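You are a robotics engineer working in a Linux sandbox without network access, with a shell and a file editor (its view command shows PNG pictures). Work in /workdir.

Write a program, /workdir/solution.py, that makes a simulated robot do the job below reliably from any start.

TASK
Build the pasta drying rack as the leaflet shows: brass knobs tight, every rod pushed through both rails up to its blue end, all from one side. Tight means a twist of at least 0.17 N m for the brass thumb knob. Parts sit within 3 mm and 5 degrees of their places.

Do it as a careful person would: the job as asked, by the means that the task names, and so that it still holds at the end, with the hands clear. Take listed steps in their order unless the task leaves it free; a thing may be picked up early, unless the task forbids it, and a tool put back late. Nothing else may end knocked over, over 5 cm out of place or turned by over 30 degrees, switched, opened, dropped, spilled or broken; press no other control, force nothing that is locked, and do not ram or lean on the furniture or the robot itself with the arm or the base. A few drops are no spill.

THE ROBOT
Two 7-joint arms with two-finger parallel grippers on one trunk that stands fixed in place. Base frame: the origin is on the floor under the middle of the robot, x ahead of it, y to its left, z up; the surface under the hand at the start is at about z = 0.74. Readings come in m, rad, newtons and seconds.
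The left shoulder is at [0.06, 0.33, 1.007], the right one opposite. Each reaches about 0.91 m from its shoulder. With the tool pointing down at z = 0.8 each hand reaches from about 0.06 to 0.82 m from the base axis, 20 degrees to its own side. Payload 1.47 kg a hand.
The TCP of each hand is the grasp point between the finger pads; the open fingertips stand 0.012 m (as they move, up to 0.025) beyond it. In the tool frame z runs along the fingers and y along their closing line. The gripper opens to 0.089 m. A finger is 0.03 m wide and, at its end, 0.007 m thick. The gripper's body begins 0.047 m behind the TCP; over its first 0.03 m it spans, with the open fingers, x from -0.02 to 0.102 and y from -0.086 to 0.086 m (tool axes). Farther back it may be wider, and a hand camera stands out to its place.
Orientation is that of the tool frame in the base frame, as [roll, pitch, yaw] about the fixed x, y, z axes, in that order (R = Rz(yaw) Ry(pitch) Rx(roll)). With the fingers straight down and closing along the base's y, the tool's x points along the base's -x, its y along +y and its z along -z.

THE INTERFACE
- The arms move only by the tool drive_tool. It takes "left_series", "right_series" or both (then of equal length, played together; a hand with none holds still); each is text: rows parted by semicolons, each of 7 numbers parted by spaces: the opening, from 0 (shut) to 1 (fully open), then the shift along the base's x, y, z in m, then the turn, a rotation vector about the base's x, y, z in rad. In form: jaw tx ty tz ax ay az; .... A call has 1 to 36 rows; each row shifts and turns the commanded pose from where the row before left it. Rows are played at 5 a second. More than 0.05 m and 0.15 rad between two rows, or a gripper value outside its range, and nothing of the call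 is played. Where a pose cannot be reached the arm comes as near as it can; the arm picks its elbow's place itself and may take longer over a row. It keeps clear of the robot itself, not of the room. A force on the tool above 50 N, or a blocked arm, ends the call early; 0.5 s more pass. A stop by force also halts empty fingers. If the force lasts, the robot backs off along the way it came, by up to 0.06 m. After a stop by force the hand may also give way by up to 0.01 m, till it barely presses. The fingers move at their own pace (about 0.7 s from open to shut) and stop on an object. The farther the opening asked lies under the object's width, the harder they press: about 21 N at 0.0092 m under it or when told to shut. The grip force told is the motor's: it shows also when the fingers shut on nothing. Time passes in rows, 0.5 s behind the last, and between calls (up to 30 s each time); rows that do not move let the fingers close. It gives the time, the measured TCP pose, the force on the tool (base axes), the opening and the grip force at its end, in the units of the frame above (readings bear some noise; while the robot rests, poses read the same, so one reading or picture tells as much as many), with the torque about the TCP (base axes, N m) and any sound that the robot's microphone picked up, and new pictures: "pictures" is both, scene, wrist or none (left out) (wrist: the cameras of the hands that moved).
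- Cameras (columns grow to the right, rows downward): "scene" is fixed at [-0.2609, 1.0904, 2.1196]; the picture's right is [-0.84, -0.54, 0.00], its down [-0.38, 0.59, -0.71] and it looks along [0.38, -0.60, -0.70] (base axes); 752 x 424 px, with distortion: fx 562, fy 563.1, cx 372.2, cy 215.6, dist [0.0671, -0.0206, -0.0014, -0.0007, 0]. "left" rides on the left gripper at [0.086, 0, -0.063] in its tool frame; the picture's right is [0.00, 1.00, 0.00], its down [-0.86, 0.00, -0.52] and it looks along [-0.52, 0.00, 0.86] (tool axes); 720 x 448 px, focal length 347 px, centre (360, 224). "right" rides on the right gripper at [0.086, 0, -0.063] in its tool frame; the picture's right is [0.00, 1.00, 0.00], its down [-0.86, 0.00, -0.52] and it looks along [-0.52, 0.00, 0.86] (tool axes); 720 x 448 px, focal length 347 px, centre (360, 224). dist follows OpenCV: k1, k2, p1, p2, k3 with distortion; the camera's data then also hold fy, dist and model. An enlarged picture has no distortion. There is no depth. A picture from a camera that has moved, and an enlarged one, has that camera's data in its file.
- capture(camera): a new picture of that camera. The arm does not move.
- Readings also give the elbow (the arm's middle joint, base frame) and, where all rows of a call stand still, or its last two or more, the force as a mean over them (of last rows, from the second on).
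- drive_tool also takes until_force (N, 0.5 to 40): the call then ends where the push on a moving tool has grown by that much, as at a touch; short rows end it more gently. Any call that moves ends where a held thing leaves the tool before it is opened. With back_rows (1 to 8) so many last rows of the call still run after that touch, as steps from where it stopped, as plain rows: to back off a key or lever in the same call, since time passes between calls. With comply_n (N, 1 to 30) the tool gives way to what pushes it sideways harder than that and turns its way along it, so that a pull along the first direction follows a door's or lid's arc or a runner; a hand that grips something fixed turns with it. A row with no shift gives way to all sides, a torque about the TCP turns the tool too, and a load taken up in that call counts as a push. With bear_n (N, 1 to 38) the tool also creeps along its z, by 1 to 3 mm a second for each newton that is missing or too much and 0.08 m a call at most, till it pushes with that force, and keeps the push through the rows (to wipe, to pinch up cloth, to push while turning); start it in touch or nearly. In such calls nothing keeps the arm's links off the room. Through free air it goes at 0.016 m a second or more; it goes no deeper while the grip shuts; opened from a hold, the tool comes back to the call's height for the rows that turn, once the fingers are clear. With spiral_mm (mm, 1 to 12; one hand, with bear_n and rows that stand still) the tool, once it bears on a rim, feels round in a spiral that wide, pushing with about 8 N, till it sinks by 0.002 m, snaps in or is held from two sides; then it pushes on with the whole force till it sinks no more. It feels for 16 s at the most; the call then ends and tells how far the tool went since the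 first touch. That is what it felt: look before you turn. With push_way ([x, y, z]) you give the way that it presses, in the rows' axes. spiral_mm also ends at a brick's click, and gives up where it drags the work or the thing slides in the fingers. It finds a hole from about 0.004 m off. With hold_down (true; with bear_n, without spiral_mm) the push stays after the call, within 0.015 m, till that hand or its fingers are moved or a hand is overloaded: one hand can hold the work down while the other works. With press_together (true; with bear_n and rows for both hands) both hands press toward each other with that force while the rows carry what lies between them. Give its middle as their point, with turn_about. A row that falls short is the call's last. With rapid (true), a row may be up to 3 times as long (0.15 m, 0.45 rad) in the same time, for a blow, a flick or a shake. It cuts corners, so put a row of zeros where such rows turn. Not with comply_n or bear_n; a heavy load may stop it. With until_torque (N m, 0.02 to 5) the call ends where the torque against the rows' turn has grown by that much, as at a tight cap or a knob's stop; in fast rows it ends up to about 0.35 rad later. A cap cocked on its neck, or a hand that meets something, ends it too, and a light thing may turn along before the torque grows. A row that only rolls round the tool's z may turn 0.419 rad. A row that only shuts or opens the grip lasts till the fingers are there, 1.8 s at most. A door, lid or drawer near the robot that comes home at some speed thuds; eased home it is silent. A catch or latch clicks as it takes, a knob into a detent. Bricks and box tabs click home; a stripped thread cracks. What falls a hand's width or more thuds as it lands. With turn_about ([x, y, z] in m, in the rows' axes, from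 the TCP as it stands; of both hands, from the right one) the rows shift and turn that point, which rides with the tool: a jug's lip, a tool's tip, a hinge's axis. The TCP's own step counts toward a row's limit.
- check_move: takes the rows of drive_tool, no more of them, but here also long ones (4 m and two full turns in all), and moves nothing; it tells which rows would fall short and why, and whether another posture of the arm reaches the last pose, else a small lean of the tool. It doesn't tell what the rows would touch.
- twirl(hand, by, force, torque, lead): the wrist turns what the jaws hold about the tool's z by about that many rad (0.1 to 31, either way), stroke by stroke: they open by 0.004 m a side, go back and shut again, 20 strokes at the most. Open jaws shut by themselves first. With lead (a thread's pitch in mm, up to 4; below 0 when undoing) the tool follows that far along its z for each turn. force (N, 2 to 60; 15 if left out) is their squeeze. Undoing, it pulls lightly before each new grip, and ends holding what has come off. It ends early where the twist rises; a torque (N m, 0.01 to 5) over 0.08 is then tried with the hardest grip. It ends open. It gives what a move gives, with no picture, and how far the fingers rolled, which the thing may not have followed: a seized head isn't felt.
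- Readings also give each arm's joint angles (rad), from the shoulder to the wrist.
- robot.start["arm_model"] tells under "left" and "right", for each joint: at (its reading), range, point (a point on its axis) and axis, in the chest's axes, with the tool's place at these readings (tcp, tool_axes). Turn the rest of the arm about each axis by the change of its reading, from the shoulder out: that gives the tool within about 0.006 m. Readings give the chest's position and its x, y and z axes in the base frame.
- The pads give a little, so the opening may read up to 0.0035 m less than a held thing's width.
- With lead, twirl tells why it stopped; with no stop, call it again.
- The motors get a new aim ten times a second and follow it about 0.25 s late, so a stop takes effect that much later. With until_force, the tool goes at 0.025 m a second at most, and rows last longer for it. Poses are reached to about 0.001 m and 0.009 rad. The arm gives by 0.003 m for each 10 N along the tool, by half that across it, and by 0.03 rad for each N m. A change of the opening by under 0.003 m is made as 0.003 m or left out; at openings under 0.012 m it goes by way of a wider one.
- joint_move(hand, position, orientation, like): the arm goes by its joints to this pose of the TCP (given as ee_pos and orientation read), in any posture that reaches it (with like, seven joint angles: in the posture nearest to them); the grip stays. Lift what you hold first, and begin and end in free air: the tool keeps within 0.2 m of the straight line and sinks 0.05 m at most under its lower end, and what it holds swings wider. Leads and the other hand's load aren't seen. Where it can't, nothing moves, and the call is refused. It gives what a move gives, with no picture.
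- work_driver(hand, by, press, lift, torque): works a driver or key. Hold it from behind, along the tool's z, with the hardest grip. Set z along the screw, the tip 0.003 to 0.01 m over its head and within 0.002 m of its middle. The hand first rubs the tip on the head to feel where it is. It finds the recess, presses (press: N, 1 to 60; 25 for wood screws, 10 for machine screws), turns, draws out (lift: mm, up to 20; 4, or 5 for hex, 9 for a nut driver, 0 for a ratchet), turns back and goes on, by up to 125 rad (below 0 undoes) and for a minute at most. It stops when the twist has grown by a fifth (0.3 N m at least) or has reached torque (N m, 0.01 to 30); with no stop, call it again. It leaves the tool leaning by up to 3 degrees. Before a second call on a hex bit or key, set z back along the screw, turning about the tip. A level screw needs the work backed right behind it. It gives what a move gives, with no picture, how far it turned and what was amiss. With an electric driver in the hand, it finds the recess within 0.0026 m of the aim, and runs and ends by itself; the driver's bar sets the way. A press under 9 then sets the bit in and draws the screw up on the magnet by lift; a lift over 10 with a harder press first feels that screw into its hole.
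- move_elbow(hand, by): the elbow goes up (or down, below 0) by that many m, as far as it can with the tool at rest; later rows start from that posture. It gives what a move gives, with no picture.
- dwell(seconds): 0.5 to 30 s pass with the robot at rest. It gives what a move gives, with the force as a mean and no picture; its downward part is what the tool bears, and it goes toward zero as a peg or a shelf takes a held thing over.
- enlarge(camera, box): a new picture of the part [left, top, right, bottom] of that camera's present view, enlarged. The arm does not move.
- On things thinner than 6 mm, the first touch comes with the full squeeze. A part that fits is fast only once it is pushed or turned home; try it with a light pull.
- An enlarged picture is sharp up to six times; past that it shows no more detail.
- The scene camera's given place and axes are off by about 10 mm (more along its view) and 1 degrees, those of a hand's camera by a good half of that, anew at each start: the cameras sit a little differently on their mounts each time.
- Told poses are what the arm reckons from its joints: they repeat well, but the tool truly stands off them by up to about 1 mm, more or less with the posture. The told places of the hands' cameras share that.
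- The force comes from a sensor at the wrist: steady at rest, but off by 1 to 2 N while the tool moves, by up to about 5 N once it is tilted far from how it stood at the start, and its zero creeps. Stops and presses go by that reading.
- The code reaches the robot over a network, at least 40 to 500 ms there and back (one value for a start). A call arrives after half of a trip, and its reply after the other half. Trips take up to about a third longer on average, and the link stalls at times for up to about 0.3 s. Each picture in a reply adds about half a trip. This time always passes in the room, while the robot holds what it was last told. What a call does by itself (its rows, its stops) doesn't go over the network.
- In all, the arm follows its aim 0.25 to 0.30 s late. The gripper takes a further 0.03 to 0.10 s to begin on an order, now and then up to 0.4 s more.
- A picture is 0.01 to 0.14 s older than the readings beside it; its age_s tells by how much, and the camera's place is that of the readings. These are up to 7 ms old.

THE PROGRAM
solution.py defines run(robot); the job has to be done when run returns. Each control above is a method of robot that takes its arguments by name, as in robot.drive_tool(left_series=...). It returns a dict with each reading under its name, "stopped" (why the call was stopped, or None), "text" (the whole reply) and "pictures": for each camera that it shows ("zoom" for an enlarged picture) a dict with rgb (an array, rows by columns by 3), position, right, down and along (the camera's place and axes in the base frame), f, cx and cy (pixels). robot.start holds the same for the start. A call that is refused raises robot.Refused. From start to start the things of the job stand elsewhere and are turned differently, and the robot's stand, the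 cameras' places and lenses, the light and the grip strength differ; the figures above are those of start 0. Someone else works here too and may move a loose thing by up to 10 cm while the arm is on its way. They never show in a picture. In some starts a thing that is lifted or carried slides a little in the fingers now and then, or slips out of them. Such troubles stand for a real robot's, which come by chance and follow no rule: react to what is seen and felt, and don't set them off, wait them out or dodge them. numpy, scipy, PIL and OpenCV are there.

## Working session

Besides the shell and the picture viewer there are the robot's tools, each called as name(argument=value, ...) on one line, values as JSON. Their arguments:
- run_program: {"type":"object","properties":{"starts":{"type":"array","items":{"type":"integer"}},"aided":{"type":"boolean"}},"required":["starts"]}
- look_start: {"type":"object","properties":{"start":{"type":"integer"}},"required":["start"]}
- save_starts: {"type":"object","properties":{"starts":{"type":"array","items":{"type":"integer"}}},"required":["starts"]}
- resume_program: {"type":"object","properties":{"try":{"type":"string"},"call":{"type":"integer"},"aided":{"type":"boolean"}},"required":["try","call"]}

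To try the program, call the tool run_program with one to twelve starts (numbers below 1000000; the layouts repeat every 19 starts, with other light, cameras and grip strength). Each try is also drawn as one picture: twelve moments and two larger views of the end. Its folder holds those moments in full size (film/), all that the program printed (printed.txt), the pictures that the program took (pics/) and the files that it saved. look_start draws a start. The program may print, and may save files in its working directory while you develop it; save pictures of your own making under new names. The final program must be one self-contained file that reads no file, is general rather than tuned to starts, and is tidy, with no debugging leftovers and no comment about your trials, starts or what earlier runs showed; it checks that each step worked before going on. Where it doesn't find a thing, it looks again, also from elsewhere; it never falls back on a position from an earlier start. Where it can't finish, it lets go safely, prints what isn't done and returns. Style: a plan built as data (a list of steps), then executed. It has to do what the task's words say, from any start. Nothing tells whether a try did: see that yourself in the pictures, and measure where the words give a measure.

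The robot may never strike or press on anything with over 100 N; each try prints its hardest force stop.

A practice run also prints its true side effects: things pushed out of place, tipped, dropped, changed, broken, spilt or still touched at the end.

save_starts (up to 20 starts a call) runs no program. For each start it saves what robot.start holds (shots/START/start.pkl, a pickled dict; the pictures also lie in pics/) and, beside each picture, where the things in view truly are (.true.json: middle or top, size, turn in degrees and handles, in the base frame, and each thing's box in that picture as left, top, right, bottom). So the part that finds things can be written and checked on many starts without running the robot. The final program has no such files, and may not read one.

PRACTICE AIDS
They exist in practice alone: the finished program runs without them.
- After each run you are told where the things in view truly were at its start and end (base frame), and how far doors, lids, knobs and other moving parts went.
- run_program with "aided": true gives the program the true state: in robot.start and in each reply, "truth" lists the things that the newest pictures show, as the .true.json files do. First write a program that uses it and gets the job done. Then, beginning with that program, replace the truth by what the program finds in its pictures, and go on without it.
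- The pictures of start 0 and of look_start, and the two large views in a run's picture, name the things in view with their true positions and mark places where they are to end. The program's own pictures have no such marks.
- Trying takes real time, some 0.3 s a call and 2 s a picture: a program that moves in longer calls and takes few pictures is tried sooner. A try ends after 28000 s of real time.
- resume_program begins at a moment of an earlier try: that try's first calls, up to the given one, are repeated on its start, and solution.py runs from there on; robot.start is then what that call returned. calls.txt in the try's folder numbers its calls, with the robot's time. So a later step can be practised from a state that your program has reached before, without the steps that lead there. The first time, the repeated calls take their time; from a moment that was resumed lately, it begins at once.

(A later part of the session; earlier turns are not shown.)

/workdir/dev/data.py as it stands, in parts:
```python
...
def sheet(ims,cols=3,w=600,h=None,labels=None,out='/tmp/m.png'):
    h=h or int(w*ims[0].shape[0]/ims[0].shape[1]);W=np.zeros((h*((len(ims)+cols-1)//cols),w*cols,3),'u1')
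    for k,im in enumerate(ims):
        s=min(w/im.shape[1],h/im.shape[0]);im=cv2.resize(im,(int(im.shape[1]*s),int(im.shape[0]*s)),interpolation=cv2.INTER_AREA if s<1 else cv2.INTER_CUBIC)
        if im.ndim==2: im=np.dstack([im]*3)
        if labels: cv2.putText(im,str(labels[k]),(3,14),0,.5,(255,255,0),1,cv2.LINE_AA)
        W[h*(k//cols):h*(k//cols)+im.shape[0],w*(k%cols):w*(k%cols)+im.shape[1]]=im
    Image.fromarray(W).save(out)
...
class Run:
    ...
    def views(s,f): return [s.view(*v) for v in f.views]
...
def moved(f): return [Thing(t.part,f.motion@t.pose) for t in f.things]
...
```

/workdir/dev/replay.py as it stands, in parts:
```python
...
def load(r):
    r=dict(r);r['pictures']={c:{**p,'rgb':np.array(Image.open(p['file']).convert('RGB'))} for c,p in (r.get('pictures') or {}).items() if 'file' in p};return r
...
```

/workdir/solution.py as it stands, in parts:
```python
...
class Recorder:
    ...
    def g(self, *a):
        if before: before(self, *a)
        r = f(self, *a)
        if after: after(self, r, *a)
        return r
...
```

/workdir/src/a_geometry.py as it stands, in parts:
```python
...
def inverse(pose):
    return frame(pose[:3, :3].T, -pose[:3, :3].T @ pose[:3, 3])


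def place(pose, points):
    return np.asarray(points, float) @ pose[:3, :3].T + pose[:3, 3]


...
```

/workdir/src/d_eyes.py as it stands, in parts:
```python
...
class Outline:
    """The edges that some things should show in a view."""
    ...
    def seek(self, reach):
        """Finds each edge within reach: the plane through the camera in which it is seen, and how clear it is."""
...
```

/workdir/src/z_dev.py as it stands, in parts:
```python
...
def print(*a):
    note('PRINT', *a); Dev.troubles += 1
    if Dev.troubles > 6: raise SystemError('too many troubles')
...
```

View /workdir/start0/pics/000_scene.png

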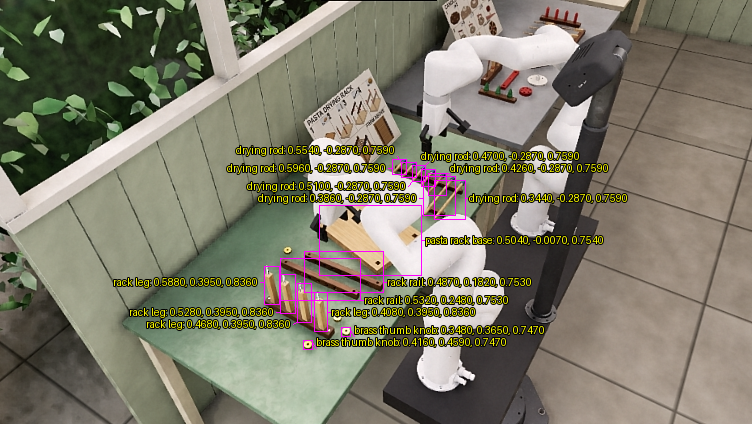

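```bash
cd /workdir && grep -n "===" runs/014_start34/out.txt | head -60; awk '/=== mount rod 3/{f=1} f' runs/014_start34/out.txt | cut -c1-170 | head -150
```

```text
1:=== get_ready  t 0 call 0
2:=== find_base  t 9.0 call 4
3:=== calibrate left t 9.0 call 4
5:=== calibrate right t 28.8 call 14
7:=== survey  t 54.0 call 25
13:=== draw_in  t 85.7 call 42
21:=== mount leg (1, -1) t 145.1 call 56
29:=== mount leg (1, 1) t 168.7 call 70
37:=== mount leg (-1, -1) t 192.8 call 84
45:=== mount leg (-1, 1) t 219.5 call 98
53:=== mount rail -1 t 243.2 call 112
62:=== mount rail 1 t 272.1 call 128
71:=== mount knob (1, -1) t 300.5 call 144
81:=== tighten (1, -1) t 324.1 call 158
89:=== mount knob (1, 1) t 422.3 call 182
108:=== tighten (1, 1) t 506.2 call 219
116:=== mount knob (-1, -1) t 600.2 call 242
126:=== tighten (-1, -1) t 628.1 call 256
134:=== mount knob (-1, 1) t 720.1 call 279
168:=== tighten (-1, 1) t 842.8 call 340
176:=== mount rod 3 t 930.2 call 363
186:=== mount rod 2 t 965.8 call 378
196:=== mount rod 1 t 994.2 call 392
247:=== mount rod 0 t 1200.6 call 481
261:=== mount rod -1 t 1246.3 call 501
316:=== mount rod -2 t 1480.2 call 596
326:=== mount rod -3 t 1516.1 call 610
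340:=== mount rod 3 t 1565.1 call 630
349:=== mount rod 2 t 1581.4 call 639
358:=== mount rod 1 t 1596.0 call 648
374:=== mount rod 0 t 1652.0 call 674
401:=== mount rod -1 t 1750.4 call 724
425:=== mount rod -2 t 1847.3 call 774
434:=== mount rod -3 t 1861.6 call 783
439:=== finish  t 1865.2 call 785
=== mount rod 3 t 930.2 call 363
   hold right [ 0.444 -0.183  0.759] cost 0 lean [ 25. -14.] roll -89 -123
   c366 inspect rod 0.81 [-0.9  0.4  1.9  0.1  0.1 -0.1] true [ 0.3  2.3 -1.9] tilt 90
   c372 line_up rod 0.85 [ 0.1  0.1 -0.7  0.  -0.  -0.2] true [-0.   1.4 -1.2] tilt 90
   c372 track_rack base 0.74 [-0.5 -1.6  0.5  0.1 -0.2 -0.7] true [ 0.2  0.6 -0.5] tilt 0
   c372 sight_seat rail 0.96 [ 0.6 -0.3  0.3 -0.   0.   0. ] true 
   push home [ 2.3 -0.2 -0.   0.1 -0.  -0.1] free
   c378 track_rack base 0.75 [ 0.3 -0.3  0.7 -0.1 -0.1  0.1] true [-0.1  1.  -0.7] tilt 0
   c378 sight_seat rail 0.87 [ 1.9  0.6 -0.7 -0.1 -0.1  0. ] true 
   c378 measure rod 0.79 [-2.8 -0.   0.5 -0.  -0.3 -0.1] true [ 0.  -0.1 -2.5] tilt 90
=== mount rod 2 t 965.8 call 378
   hold right [ 0.486 -0.183  0.759] cost 0 lean [ 25. -14.] roll -89 -125
   c380 inspect rod 0.83 [-0.9  0.6  1.4  0.   0.2 -0. ] true [ 0.3  2.1 -1.6] tilt 90
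   c386 line_up rod 0.88 [-0.   0.3 -0.4  0.   0.1 -0.1] true [ 0.5  1.8 -1.2] tilt 90
   c386 track_rack base 0.73 [-0.3  0.7  0.2  0.1 -0.2 -0. ] true [ 0.2  0.2 -0.2] tilt 0
   c386 sight_seat rail 0.87 [ 0.8  0.1  0.5 -0.  -0.   0. ] true 
   push home [ 2.3 -0.4  0.  -0.3  0.1 -0.1] free
   c392 track_rack base 0.74 [ 0.1 -0.5  0.8 -0.  -0.2 -0.1] true [ 0.1  0.8 -0.8] tilt 0
   c392 sight_seat rail 0.86 [ 0.8  1.  -0.3 -0.  -0.  -0. ] true 
   c392 measure rod 0.82 [-3.9 -0.9  0.7 -0.  -0.4  0.1] true [ 1.2  1.3 -3.2] tilt 90
=== mount rod 1 t 994.2 call 392
   hold right [ 0.527 -0.182  0.759] cost 0 lean [ 25. -14.] roll -89 -128
   c394 inspect rod 0.84 [-1.5  1.   1.6  0.   0.1 -0. ] true [ 0.3  2.5 -1.9] tilt 90
   c400 line_up rod 0.86 [-0.   0.3 -0.4  0.   0.4 -0.1] true [ 0.6  1.6 -1.9] tilt 90
   c400 track_rack base 0.73 [-0.   1.1  0.   0.  -0.1  0.2] true [ 0.1 -0.3 -0. ] tilt 0
   c400 sight_seat rail 0.96 [-0.3  0.6 -0.5 -0.   0.   0. ] true 
   push MISSED [-37.2  -1.   -0.    0.1   0.3  -0. ] touch
   c406 line_up rod 0.86 [-0.3 -0.  -0.   0.1 -0.6 -0.3] true [ 1.2  2.5 -1.2] tilt 91
   c406 track_rack base 0.72 [-0.2 -0.1  0.3  0.1 -0.2 -0. ] true [ 0.4 -0.3 -0.3] tilt 0
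   c406 sight_seat rail 0.00 LOW [-0.  0. -0. -0.  0. -0.] true 
   push MISSED [-10.9  -0.    0.6   0.2  -0.1  -0.1] touch
   c412 line_up rod 0.85 [-0.1  0.1  0.2  0.  -0.6 -0.1] true [ 1.1  1.9 -1. ] tilt 90
   c412 track_rack base 0.72 [ 0.3  0.1  0.1  0.1 -0.2 -0. ] true [ 0.  -0.4 -0.1] tilt 0
   c412 sight_seat rail 0.88 [ 0.5 -0.   0.6 -0.  -0.   0. ] true 
   push MISSED [-29.2  -1.6   1.   -0.3   0.1   0.1] touch
   c418 line_up rod 0.85 [-0.2  0.1 -0.  -0.  -0.4 -1. ] true [ 0.8  2.7 -1.5] tilt 91
   c418 track_rack base 0.70 [-0.4 -0.1 -0.2  0.1 -0.1 -0. ] true [ 0.5 -1.3  0.2] tilt 0
   c418 sight_seat rail 0.96 [ 0.8 -0.5  0.7  0.  -0.  -0. ] true 
   push MISSED [-40.8   0.2  -0.3  -0.2   0.1   0.2] touch
   c424 line_up rod 0.86 [-0.1 -0.1  0.1  0.  -0.1  0.9] true [ 0.3  2.  -2.1] tilt 90
   c424 track_rack base 0.72 [ 0.3 -0.1  0.2  0.  -0.2  0. ] true [ 0.2 -1.1 -0.2] tilt 0
   c424 sight_seat rail 0.82 [ 0.5  0.1  0.6  0.  -0.  -0. ] true 
   push MISSED [-39.4  -0.6  -0.9   0.2   0.    0.1] touch
   c430 line_up rod 0.88 [ 0.  -0.1  0.   0.   0.8  0.2] true [ 1.   2.2 -1.2] tilt 89
   c430 track_rack base 0.72 [ 0.   0.4 -0.   0.1 -0.1  0. ] true [ 0.1 -1.6  0. ] tilt 0
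   c430 sight_seat rail 0.86 [ 0.8  0.1  0.7 -0.  -0.   0. ] true 
   push MISSED [-55.4  -0.2   0.4  -0.2  -0.1  -0.1] touch
   c436 line_up rod 0.89 [-0.   0.  -0.1  0.  -1.2  0.3] true [ 0.1  1.8 -1.7] tilt 91
   c436 track_rack base 0.73 [ 0.  -0.5  0.2  0.1 -0.2 -0.1] true [ 0.1 -1.1 -0.2] tilt 0
   c436 sight_seat rail 0.92 [ 0.8 -0.3  0.6 -0.   0.   0. ] true 
   push MISSED [-207.8    0.1   -0.1    0.1   -0.1   -0.1] touch
   c442 line_up rod 0.89 [ 0.  -0.  -0.1  0.  -0.4  0.2] true [ 0.2  2.3 -1.9] tilt 91
   c442 track_rack base 0.74 [-0.2  0.1  0.2  0.1 -0.1  0. ] true [ 0.3 -1.2 -0.2] tilt 0
   c442 sight_seat rail 0.91 [ 1.  -0.5  0.7 -0.  -0.   0. ] true 
   push MISSED [-208.5   -0.5   -0.7    0.1    0.3    0.2] touch
PRINT Trouble in mount: the rod does not go in
   TRUTH [('base', [0.527, 0.095, 0.754], -98.0, 0), (' leg', [0.641, -0.007, 0.84], -100.0, 0), (' leg', [0.666, 0.161, 0.84], -100.0, 0), (' leg', [0.413, 0.198, 0.84],
   c451 track_rack base 0.72 [ 0.8 -0.5  0.   0.2 -0.   0.1] true [-0.5 -0.8 -0. ] tilt 0
   find rod 5 of 5 16s [[0.611, -0.182, 0.759], [0.697, -0.182, 0.759], [0.655, -0.182, 0.758], [0.571, -0.182, 0.76], [0.529, -0.184, 0.757]]
   find leg 0 of 0 0s []
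   find rail 0 of 0 0s []
   find knob 0 of 0 0s []
   hold right [ 0.529 -0.184  0.757] cost 0 lean [ 26. -14.] roll -89 -127
   c469 inspect rod 0.81 [ 2.6  2.2  3.7 -0.   0.3 -0.5] true [ 0.7  1.3 -1.5] tilt 90
   c475 line_up rod 0.86 [-0.1  0.4 -0.1  0.1  0.6 -0.5] true [ 1.1  1.9 -1.1] tilt 90
   c475 track_rack base 0.71 [-0.9  0.7  0.2  0.1 -0.2 -0.1] true [ 0.4 -1.4 -0.2] tilt 0
   c475 sight_seat rail 0.93 [ 0.7 -0.3  0.6 -0.   0.   0. ] true 
   push home [ 2.3 -0.3  0.5 -0.2 -0.2 -0.4] free
   c481 track_rack base 0.74 [ 0.5 -0.9  0.5 -0.1 -0.2 -0.1] true [-0.1  0.6 -0.5] tilt 0
   c481 sight_seat rail 0.89 [ 0.7  1.1 -0.3 -0.  -0.  -0.1] true 
   c481 measure rod 0.81 [-4.2 -0.6  0.8 -0.  -0.3  0. ] true [ 0.8  1.6 -2.8] tilt 90
=== mount rod 0 t 1200.6 call 481
   hold right [ 0.571 -0.182  0.76 ] cost 0 lean [ 25. -14.] roll -89 -130
   c483 inspect rod 0.83 [-2.3  1.1  1.1  0.1  0.3 -0.1] true [ 0.5  3.  -1.6] tilt 90
   c489 line_up rod 0.87 [ 0.   0.3 -0.6  0.   0.1 -0.1] true [ 0.4  2.  -1.3] tilt 90
   c489 track_rack base 0.73 [-0.2  0.8  0.   0.1 -0.2  0. ] true [ 0.2 -0.3 -0. ] tilt 0
   c489 sight_seat rail 0.95 [ 0.6 -0.4  0.6 -0.  -0.   0. ] true 
   push MISSED [-38.4   0.2   0.4  -0.    0.1  -0.1] touch
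   c495 line_up rod 0.85 [ 0.2 -0.  -0.1  0.  -0.5  0.2] true [ 0.3  2.2 -1.3] tilt 90
   c495 track_rack base 0.74 [ 0.1 -0.2  0.   0.  -0.2 -0. ] true [ 0.1 -0.1 -0. ] tilt 0
   c495 sight_seat rail 0.87 [ 0.6 -0.2  0.6 -0.  -0.   0. ] true 
   push home [ 1.7  0.2  0.6  0.  -0.3  0.2] free
   c501 track_rack base 0.74 [ 0.1 -0.6  0.6 -0.1 -0.2 -0. ] true [-0.1  0.5 -0.6] tilt 0
   c501 sight_seat rail 0.88 [ 0.9  1.1 -0.4 -0.  -0.  -0.1] true 
   c501 measure rod 0.82 [-3.3 -0.6  0.7 -0.  -0.2 -0.1] true [ 0.4  0.8 -2.3] tilt 90
=== mount rod -1 t 1246.3 call 501
   hold right [ 0.611 -0.182  0.759] cost 0 lean [ 25. -14.] roll -89 -132
   c503 inspect rod 0.82 [-1.6  1.2  1.5  0.   0.1 -0.1] true [ 0.3  2.2 -1.5] tilt 90
   c509 line_up rod 0.86 [-0.7  0.4 -0.6  0.1  0.5 -0.5] true [ 0.7  1.7 -1.3] tilt 90
   c509 track_rack base 0.70 [-0.1  0.8 -0.2 -0.2 -0.3 -0.1] true [ 0.  -0.3  0.2] tilt 0
   c509 sight_seat rail 0.96 [-0.4  0.2 -0.5 -0.   0.   0. ] true 
   push MISSED [-37.5  -0.5  -0.6   0.1   0.2  -0.4] touch
   c515 line_up rod 0.86 [-0.2  0.1 -0.2 -0.  -0.4 -0.4] true [ 0.6  1.3 -1.3] tilt 90
   c515 track_rack base 0.67 [-0.3 -0.5  0.1 -0.1 -0.2  0.3] true [ 0.3  0.2 -0.1] tilt 0
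   c515 sight_seat rail 0.83 [ 0.3  0.3  0.5  0.  -0.  -0. ] true 
   push MISSED [-35.9  -0.1   0.2  -0.3  -0.2  -0.3] touch
   c521 line_up rod 0.88 [-0.  -0.1 -0.1 -0.  -0.3 -0. ] true [ 0.2  1.4 -1.6] tilt 90
   c521 track_rack base 0.69 [-0.1  0.1  0.5  0.1 -0.1  0. ] true [ 0.4  0.1 -0.5] tilt 0
   c521 sight_seat rail 0.85 [ 0.4  0.3  0.4 -0.  -0.   0. ] true 
   push MISSED [-40.2  -1.2   0.6  -0.4  -0.   -0.4] touch
   c527 line_up rod 0.86 [ 0.   0.1  0.2 -0.   0.  -0.5] true [ 0.8  2.1 -1. ] tilt 90
   c527 track_rack base 0.68 [ 0.3  0.4  0.1 -0.  -0.2 -0.1] true [ 0.1 -0.3 -0.1] tilt 0
   c527 sight_seat rail 0.85 [ 0.2  0.3  0.5  0.  -0.  -0. ] true 
   push MISSED [-39.2   0.5  -0.7  -0.    0.   -0.2] touch
   c533 line_up rod 0.88 [-0.3 -0.  -0.1 -0.  -0.1  0.8] true [ 0.7  2.7 -1. ] tilt 90
   c533 track_rack base 0.67 [ 0.1 -0.2  0.2  0.  -0.2  0.1] true [ 0.  -0.  -0.2] tilt 0
   c533 sight_seat rail 0.89 [ 0.7 -0.2  0.5 -0.   0.  -0. ] true 
   push MISSED [-17.8   0.5  -0.4  -0.1   0.1   0. ] touch
   c539 line_up rod 0.86 [ 0.3 -0.1 -0.3  0.   0.2  0.2] true [ 0.5  2.5 -1. ] tilt 90
   c539 track_rack base 0.67 [ 0.1 -0.1 -0.1 -0.  -0.2 -0.1] true [-0.1 -1.   0.1] tilt 0
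   c539 sight_seat rail 0.93 [ 0.7 -0.4  0.7  0.  -0.  -0. ] true 
   push MISSED [-207.8   -0.5   -0.4   -0.1    0.4   -0. ] touch
   c545 line_up rod 0.89 [-0.4  0.   0.1 -0.   0.  -0.1] true [ 1.   2.2 -1.6] tilt 90
   c545 track_rack base 0.66 [-0.1  0.4 -0.  -0.  -0.2  0.1] true [ 0.  -1.4  0. ] tilt 0
   c545 sight_seat rail 0.91 [ 0.8 -0.4  0.7  0.  -0.   0. ] true 
   push MISSED [-66.7  -1.5   0.5   0.   -0.3  -0.5] touch
   c551 line_up rod 0.86 [-0.1  0.1 -0.1 -0.  -0.4 -0.8] true [ 0.2  0.9 -1.5] tilt 90
   c551 track_rack base 0.66 [-0.2 -0.2 -0.1  0.  -0.2  0. ] true [ 0.2 -1.2  0.1] tilt 0
   c551 sight_seat rail 0.85 [ 0.3  0.1  0.6  0.  -0.  -0. ] true 
   push MISSED [-207.6   -0.4   -0.1    0.1    0.3   -0.2] touch
PRINT Trouble in mount: the rod does not go in
   TRUTH [('base', [0.527, 0.095, 0.754], -98.0, 0), (' leg', [0.641, -0.007, 0.84], -100.0, 0), (' leg', [0.666, 0.161, 0.84], -100.0, 0), (' leg', [0.413, 0.198, 0.84],
   c560 track_rack base 0.69 [ 1.  -0.7  0.   0.2 -0.1 -0. ] true [-0.8 -0.6 -0. ] tilt 0
   find rod 3 of 3 17s [[0.697, -0.182, 0.758], [0.611, -0.182, 0.761], [0.655, -0.182, 0.759]]
   find leg 0 of 0 0s []
   find rail 0 of 0 0s []
   find knob 0 of 0 0s []
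   hold right [ 0.611 -0.182  0.761] cost 0 lean [ 25. -14.] roll -89 -132
   c578 inspect rod 0.82 [-2.4  0.9  0.4  0.1  0.4 -0.1] true [ 0.7  2.7 -2. ] tilt 90
   c584 line_up rod 0.86 [-0.3  0.3 -0.8  0.1  0.6 -0.6] true [ 1.1  2.5 -1.8] tilt 89
   c584 track_rack base 0.67 [-0.9 -0.   0.8  0.1 -0.2  0.2] true [ 0.1 -0.6 -0.8] tilt 0
   c584 sight_seat rail 0.91 [ 0.7  0.1  0.4 -0.   0.   0. ] true 
   push MISSED [-27.9  -0.1   0.6  -0.2  -0.1  -0.3] touch
   c590 line_up rod 0.88 [ 0.4  0.  -0.2 -0.  -0.4 -0.2] true [ 0.1  2.4 -1.2] tilt 90
   c590 track_rack base 0.68 [ 0.2  0.5  0.1 -0.1 -0.2 -0.1] true [-0.1 -1.  -0.1] tilt 0
   c590 sight_seat rail 0.90 [ 0.6 -0.2  0.7  0.  -0.  -0. ] true 
   push home [ 2.3 -0.3  1.   0.1 -0.  -0.1] free
   c596 track_rack base 0.73 [ 0.1 -0.4  0.6 -0.1 -0.2 -0.1] true [-0.2 -0.6 -0.6] tilt 0
   c596 sight_seat rail 0.91 [ 1.   0.7 -0.5 -0.  -0.  -0. ] true 
   c596 measure rod 0.78 [-4.2 -0.3  0.8 -0.  -0.4 -0. ] true [ 1.1  1.2 -2.5] tilt 90
=== mount rod -2 t 1480.2 call 596
   hold right [ 0.655 -0.182  0.759] cost 0 lean [ 25. -14.] roll -88 -135
   c598 inspect rod 0.84 [-2.2  1.4  1.3  0.1  0.1 -0. ] true [ 0.7  2.7 -1.4] tilt 90
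   c604 line_up rod 0.85 [ 0.1  0.4 -0.4  0.   0.1 -0.2] true [ 0.3  1.7 -1.4] tilt 90
   c604 track_rack base 0.61 LOW [-0.4  0.5  0.6  0.1 -0.2  0.2] true [ 0.2 -1.1 -0.6] tilt 0
   c604 sight_seat rail 0.90 [ 0.5  0.2  0.5 -0.  -0.   0. ] true 
   push home [ 2.1  0.2  0.7  0.3 -0.3  0. ] free
   c610 track_rack base 0.75 [ 0.7 -0.6  0.9 -0.1 -0.2 -0.1] true [-0.6 -0.4 -0.9] tilt 0
   c610 sight_seat rail 0.89 [ 0.4  0.3 -0.1 -0.  -0.  -0.1] true 
   c610 measure rod 0.81 [-4.   0.5  0.5 -0.  -0.4 -0. ] true [ 0.4  0.8 -2.7] tilt 90
```

```bash
cd /workdir/dev && cat > t14.py <<'E'
from data import *
R=Run('014_start34')
ims=[];labs=[]
for f in R.fits:
    if f.who=='track_rack' and f.call in(604,610,152,158,300,451):
        v=R.views(f)[0];T=moved(f);L=Outline(v,T,f.others);pl,cl=L.seek(.001);miss=(place(inverse(v.camera),L.points)*pl).sum(1);g=cl*np.exp(-(miss/.0008)**2)
        im=cv2.resize(v.rgb,None,fx=1.5,fy=1.5,interpolation=cv2.INTER_CUBIC)
        for u,q,c in zip(L.pixels,g,cl): cv2.circle(im,tuple(int(x) for x in((u+.5)*1.5-.5)*16),28,(0,255,0) if q>.5 else (255,0,0) if c>.5 else (0,0,255),-1,cv2.LINE_AA,4)
        ims.append(im);labs.append(f'{f.call} {g.mean():.2f} {f.step}')
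print(labs)
sheet(ims[:6],2,900,labels=labs)
E
python3 t14.py; grep -n "track_rack" ../runs/014_start34/out.txt | awk '{print $2,$5}' | head -50 | tr '\n' ' '
```

```text
['152 0.80 mount knob (1, -1)', '158 0.78 mount knob (1, -1)', '451 0.71 mount rod 1', '604 0.61 mount rod -2', '610 0.70 mount rod -2']
c27 0.99 c44 0.99 c49 0.98 c51 0.99 c56 0.98 c64 0.92 c70 0.93 c78 0.89 c84 0.86 c92 0.96 c98 0.91 c106 0.87 c112 0.88 c122 0.85 c128 0.61 c138 0.83 c144 0.64 c152 0.80 c158 0.79 c161 0.74 c182 0.73 c190 0.75 c213 0.80 c219 0.78 c221 0.82 c242 0.86 c250 0.87 c256 0.84 c258 0.81 c279 0.75 c287 0.84 c293 0.86 c299 0.82 c306 0.83 c313 0.85 c323 0.71 c340 0.76 c342 0.75 c363 0.82 c372 0.74 c378 0.75 c386 0.73 c392 0.74 c400 0.73 c406 0.72 c412 0.72 c418 0.70 c424 0.72 c430 0.72 c436 0.73 
```

View /tmp/m.png

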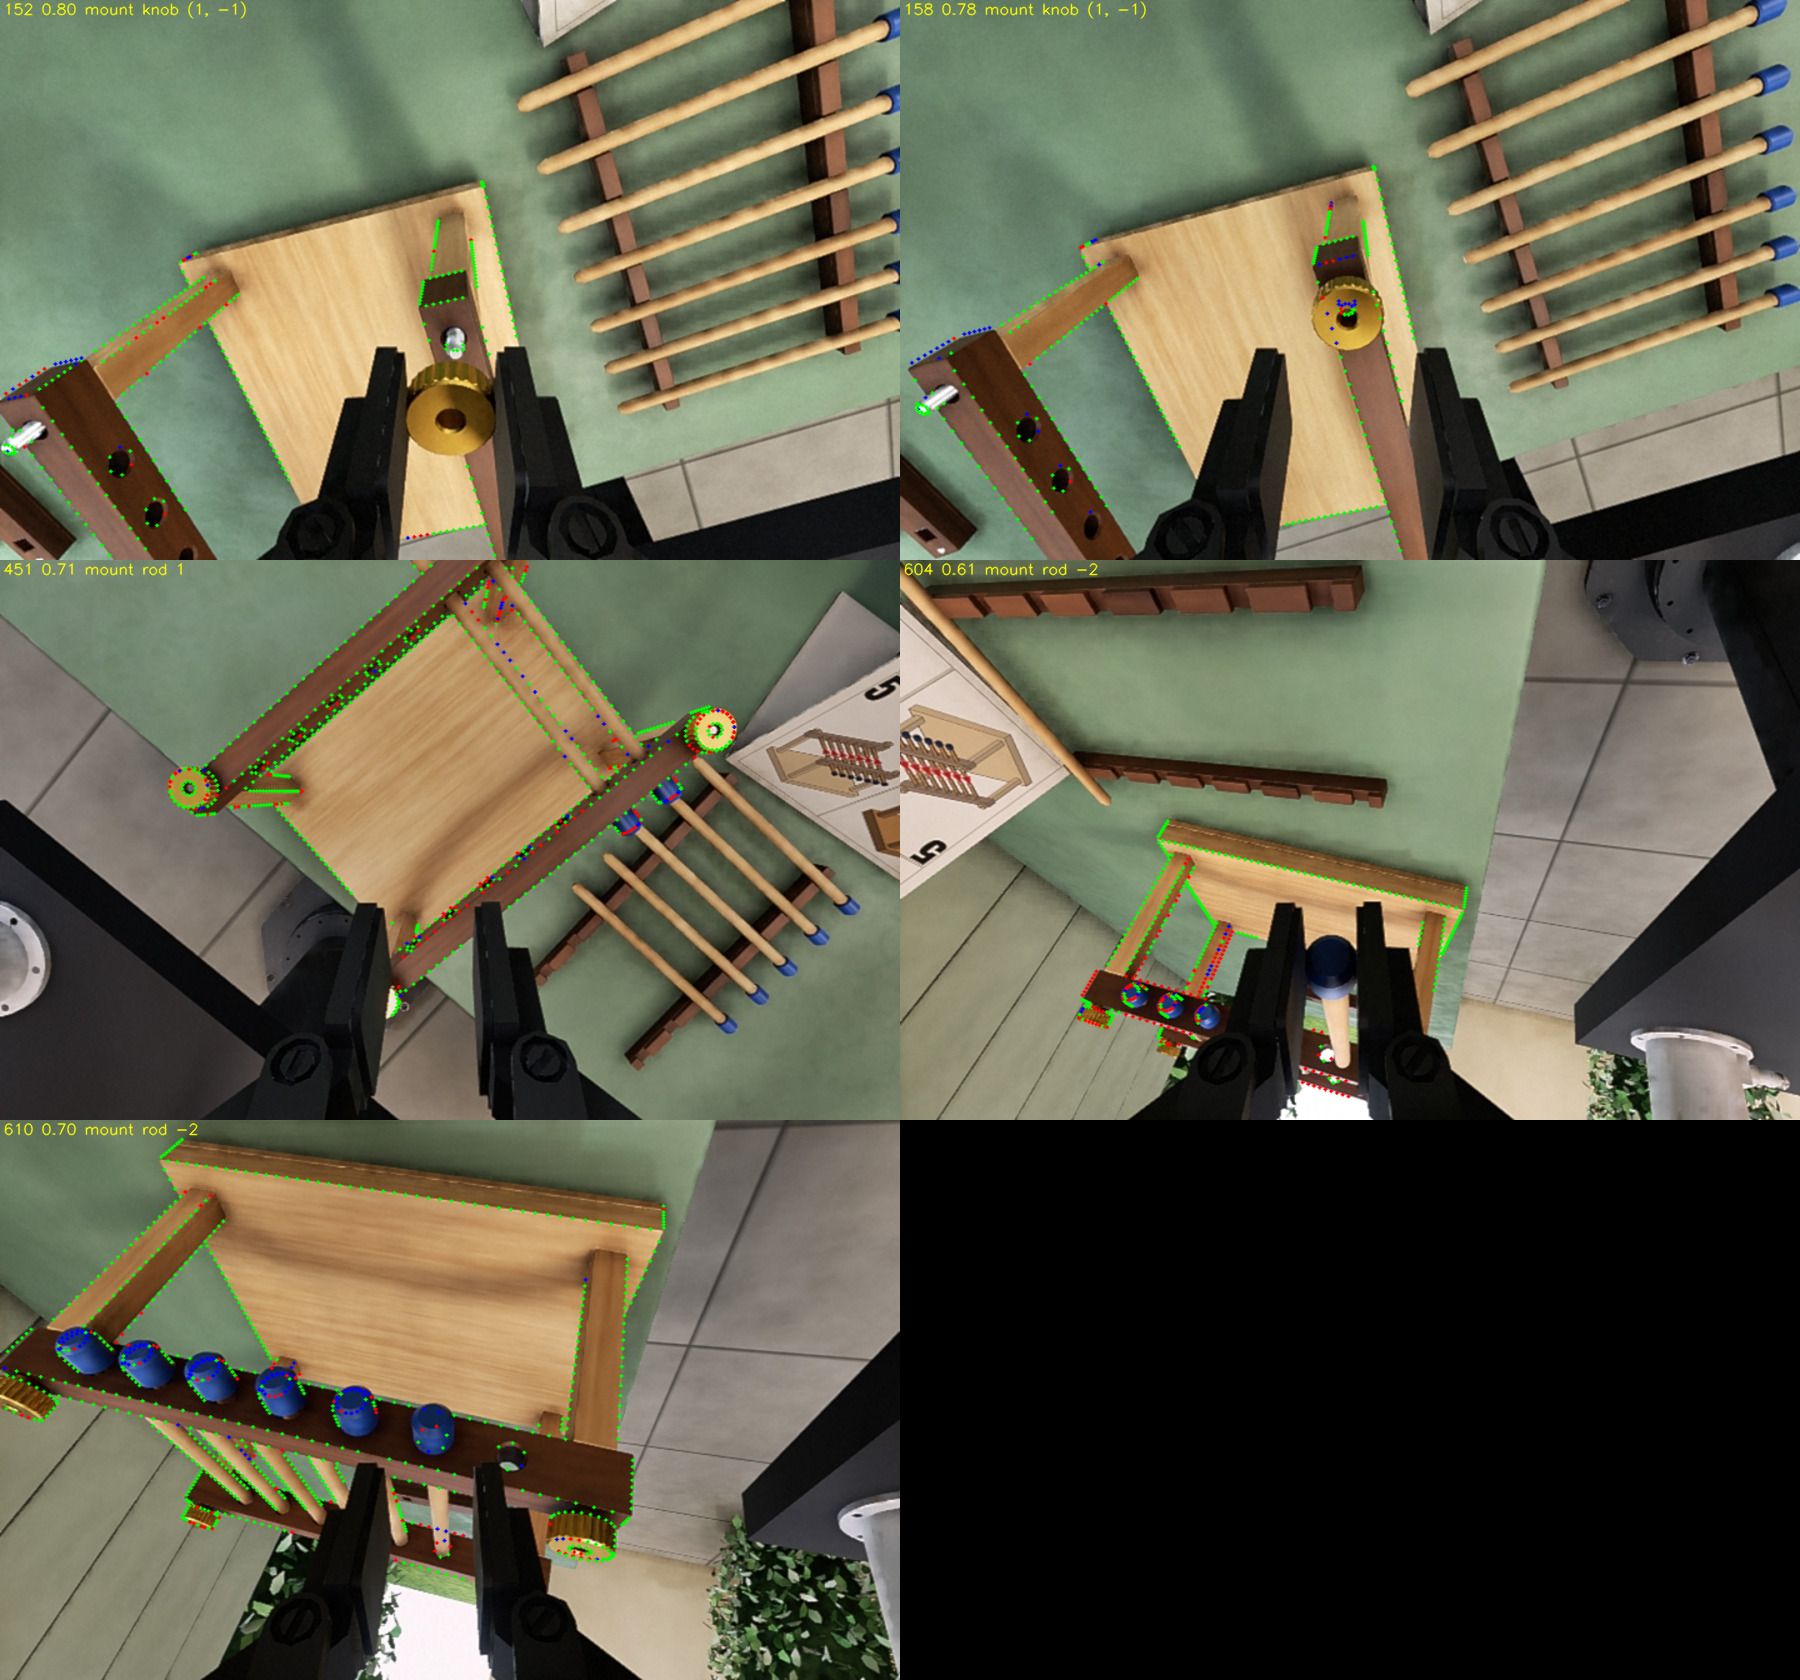

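```bash
cd /workdir && grep -n -B2 -A3 "out of reach" runs/014_*/out.txt | cut -c1-260 | head -30; python3 - <<'E'
import pickle,numpy as np
for s in(21,29,34):
    log=pickle.load(open(f'/workdir/runs/014_start{s}/log.pkl','rb'))
    for i,l in enumerate(log):
        if 'out of reach' in l['reply'].get('text',''):
            for k in range(i-4,i+3):
                r=log[k]['reply'];print(s,k,np.round(r['left_ee_pos'],2),np.round(r['left_orientation'],2),np.round(r['left_joint angles'],2),np.round(r['left_elbow'],2))
r=log[0]['reply'];print([ (j['range']) for j in r['arm_model']['left']['joints']] if 'joints' in r['arm_model']['left'] else r['arm_model']['left'])
E
```

```text
runs/014_start34/out.txt-407-   TRUTH [('base', [0.527, 0.095, 0.754], -98.0, 0), (' leg', [0.641, -0.007, 0.84], -100.0, 0), (' leg', [0.666, 0.161, 0.84], -100.0, 0), (' leg', [0.413, 0.198, 0.84], -101.0, 0), (' leg', [0.388, 0.03, 0.84], -101.0, 0), ('rail
runs/014_start34/out.txt-408-   c732 track_rack base 0.64 LOW [ 0.2  0.1  0.3  0.1 -0.2  0.1] true [-0.5 -0.8 -0.3] tilt 0
runs/014_start34/out.txt:409:     call 744 t 1794.6  ['left hand out of reach, approached as far as the arm can: row 5 (row 5: joint 1 at its end (1 is at the shoulder); short by 0.037 m and 0.035 rad)']
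runs/014_start34/out.txt-410-PRINT Trouble in mount: the left hand can't reach its aim
runs/014_start34/out.txt-411-   TRUTH [('base', [0.527, 0.095, 0.754], -98.0, 0), (' leg', [0.641, -0.007, 0.84], -100.0, 0), (' leg', [0.666, 0.161, 0.84], -100.0, 0), (' leg', [0.413, 0.198, 0.84], -101.0, 0), (' leg', [0.388, 0.03, 0.84], -101.0, 0), ('rail
runs/014_start34/out.txt-412-   c749 track_rack base 0.64 LOW [ 0.2  0.1  0.2  0.1 -0.1  0. ] true [-0.7 -0.9 -0.2] tilt 0
34 740 [0.45 0.3  1.07] [ 3.14 -0.43 -0.37] [-1.74 -1.47  0.72  2.32  1.32  2.01 -1.31] [0.14 0.05 1.08]
34 741 [0.45 0.3  1.07] [ 3.14 -0.43 -0.37] [-1.73 -1.47  0.72  2.32  1.32  2.01 -1.31] [0.14 0.05 1.08]
34 742 [0.72 0.37 1.07] [ 3.14 -0.43 -0.8 ] [-2.6  -1.13  1.35  1.17  1.68  1.88 -1.4 ] [0.31 0.24 1.14]
34 743 [0.72 0.37 1.07] [ 3.14 -0.43 -0.8 ] [-2.6  -1.13  1.35  1.18  1.68  1.88 -1.4 ] [0.31 0.24 1.14]
34 744 [0.67 0.54 1.07] [-3.14 -0.43 -0.98] [-3.06 -1.    1.6   0.95  1.52  1.98 -1.76] [0.31 0.36 1.16]
34 745 [0.67 0.54 1.07] [-3.14 -0.43 -0.98] [-3.06 -1.    1.6   0.96  1.52  1.98 -1.76] [0.31 0.36 1.16]
34 746 [0.67 0.54 1.07] [-3.14 -0.43 -0.98] [-3.06 -1.    1.6   0.96  1.52  1.98 -1.76] [0.31 0.36 1.16]
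{'at': [-0.09338, -0.3845, -0.74578, 2.0738, -0.26232, 1.3638, 2.39651], 'range': [[-3.05433, 3.05433], [-2.02458, 2.05949], [-3.05433, 3.05433], [-0.05236, 3.15905], [-3.05433, 3.05433], [-1.65806, 3.10669], [-3.05433, 3.05433]], 'point': [[0.06, 0.33, 0.0], [0.06, 0.33, 0.0], [-0.0494, 0.3198, 0.2716], [-0.0171, 0.3586, 0.2861], [0.2266, 0.6113, 0.2889], [0.2266, 0.6113, 0.2889], [0.2825, 0.6629, 0.1919]], 'axis': [[0.0, 0.0, -1.0], [-0.0932, 0.9956, 0.0], [0.3734, 0.0349, -0.927], [-0.6947, 0.6728, -0.2545], [-0.7186, -0.6643, 0.2055], [-0.6789, 0.7342, -0.0008], [-0.0005, 0.0006, 1.0]], 'slides': [False, False, False, False, False, False, False], 'tcp': [0.2825, 0.6628, 0.0421], 'tool_axes': [[-1.0, -0.0012, -0.0005], [-0.0012, 1.0, -0.0006], [0.0005, -0.0006, -1.0]]}
```

```bash
cd /workdir && python3 - <<'E'
import pickle,numpy as np,glob
np.set_printoptions(precision=2,suppress=True,linewidth=200)
for d in sorted(glob.glob('runs/01[34]_*')):
    log=[l for l in pickle.load(open(d+'/log.pkl','rb')) if 'left_elbow' in l['reply']][5:]
    o=d[5:]
    for h in('left','right'):
        E=np.array([l['reply'][h+'_elbow'] for l in log]);J=np.array([l['reply'][h+'_joint angles'] for l in log])
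        o+=f'  {h} elbow zmin {E[:,2].min():.2f} j1 {J[:,0].min():.1f}..{J[:,0].max():.1f} j2 {J[:,1].min():.1f}..{J[:,1].max():.1f} j7 {J[:,6].min():.1f}..{J[:,6].max():.1f}'
    print(o)
log=pickle.load(open('runs/014_start34/log.pkl','rb'));last=None
for i,l in enumerate(log):
    r=l['reply']
    if 'left_elbow' in r and np.linalg.norm(np.array(r['left_ee_pos'])-(.36,.42,1.09))<.01:
        J=np.array(r['left_joint angles'])
        if last is None or abs(J-last).max()>.05: print(i,l.get('tag'),J,np.array(r['left_elbow']))
        last=J
E
```

```text
013_start1  left elbow zmin 1.07 j1 -0.7..1.2 j2 -1.5..0.8 j7 -2.1..2.0  right elbow zmin 1.18 j1 0.3..1.4 j2 -1.1..0.7 j7 -2.2..2.0
013_start11  left elbow zmin 1.10 j1 -1.8..0.8 j2 -1.4..1.0 j7 -2.2..2.0  right elbow zmin 1.09 j1 0.2..1.1 j2 -0.9..1.1 j7 -2.2..1.9
013_start12  left elbow zmin 1.12 j1 -0.9..0.8 j2 -1.0..1.0 j7 -2.1..2.0  right elbow zmin 1.15 j1 0.2..2.3 j2 -0.7..1.0 j7 -2.4..1.9
013_start13  left elbow zmin 1.09 j1 -2.2..0.8 j2 -1.4..1.1 j7 -2.1..2.0  right elbow zmin 1.15 j1 0.2..1.1 j2 -1.0..1.0 j7 -2.3..1.9
013_start14  left elbow zmin 1.09 j1 -1.0..0.7 j2 -1.0..1.1 j7 -1.9..1.9  right elbow zmin 1.14 j1 0.2..1.0 j2 -1.0..1.0 j7 -2.3..1.9
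013_start15  left elbow zmin 1.10 j1 -2.5..0.8 j2 -1.4..1.1 j7 -2.0..2.0  right elbow zmin 1.13 j1 0.2..1.0 j2 -1.0..1.1 j7 -2.2..2.1
013_start18  left elbow zmin 1.07 j1 -1.5..1.0 j2 -1.5..0.8 j7 -2.0..2.0  right elbow zmin 1.16 j1 0.3..2.3 j2 -0.7..1.0 j7 -2.3..2.0
013_start3  left elbow zmin 1.11 j1 -2.3..1.0 j2 -1.3..0.9 j7 -2.0..2.0  right elbow zmin 1.12 j1 0.2..1.0 j2 -1.0..1.1 j7 -2.3..1.9
013_start4  left elbow zmin 1.10 j1 -2.7..0.8 j2 -1.1..1.1 j7 -2.0..2.0  right elbow zmin 1.14 j1 0.1..1.0 j2 -1.0..1.0 j7 -2.2..1.9
013_start6  left elbow zmin 1.13 j1 -0.7..1.3 j2 -1.2..1.0 j7 -2.2..2.0  right elbow zmin 1.15 j1 0.3..1.2 j2 -1.1..1.0 j7 -2.3..2.2
013_start8  left elbow zmin 1.12 j1 -2.7..0.8 j2 -1.0..1.1 j7 -1.8..2.0  right elbow zmin 1.10 j1 0.1..0.8 j2 -0.7..1.1 j7 -1.9..1.9
013_start9  left elbow zmin 1.16 j1 -2.6..1.0 j2 -1.1..1.2 j7 -2.1..2.2  right elbow zmin 1.15 j1 0.2..1.1 j2 -1.0..1.0 j7 -2.3..2.0
014_start21  left elbow zmin 1.15 j1 -1.7..0.9 j2 -1.1..0.9 j7 -2.0..2.5  right elbow zmin 1.25 j1 -0.3..0.8 j2 -0.6..0.5 j7 -2.0..2.5
014_start29  left elbow zmin 1.18 j1 -0.3..0.9 j2 -0.8..0.8 j7 -1.9..1.9  right elbow zmin 1.10 j1 -0.1..1.6 j2 -1.0..1.1 j7 -1.9..2.2
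014_start34  left elbow zmin 0.99 j1 -3.1..1.8 j2 -1.8..1.1 j7 -2.2..2.1  right elbow zmin 1.11 j1 -0.2..2.7 j2 -1.0..1.3 j7 -2.1..2.4
4 get_ready  [-0.14 -0.55 -0.1   2.19 -0.06  1.5  -0.23] [-0.05  0.32  1.28]
15 calibrate right [ 0.61 -0.73 -0.59  2.18 -0.38  1.59  0.13] [-0.06  0.45  1.25]
159 tighten (1, -1) [ 0.71 -0.78 -0.64  2.18 -0.44  1.62  0.2 ] [-0.05  0.47  1.24]
321 mount knob (-1, 1) [-0.02 -0.56 -0.2   2.19 -0.1   1.51 -0.19] [-0.05  0.34  1.28]
364 mount rod 3 [-0.31 -0.55  0.02  2.19  0.01  1.5  -0.3 ] [-0.04  0.3   1.28]
467 mount rod 1 [-0.85 -0.62  0.39  2.19  0.22  1.53 -0.54] [-0.01  0.22  1.27]
576 mount rod -1 [-1.07 -0.67  0.53  2.18  0.32  1.57 -0.65] [0.01 0.19 1.26]
672 mount rod 1 [-1.51 -0.89  0.72  2.15  0.55  1.72 -0.91] [0.08 0.12 1.22]
698 mount rod 0 [-1.83 -1.14  0.76  2.11  0.73  1.93 -1.15] [0.16 0.1  1.16]
722 mount rod 0 [-1.99 -1.27  0.74  2.09  0.81  2.06 -1.27] [0.2  0.1  1.13]
747 mount rod -1 [-2.11 -1.37  0.7   2.08  0.87  2.16 -1.35] [0.23 0.11 1.1 ]
765 mount rod -1 [-2.24 -1.47  0.65  2.06  0.93  2.28 -1.45] [0.26 0.12 1.08]
```

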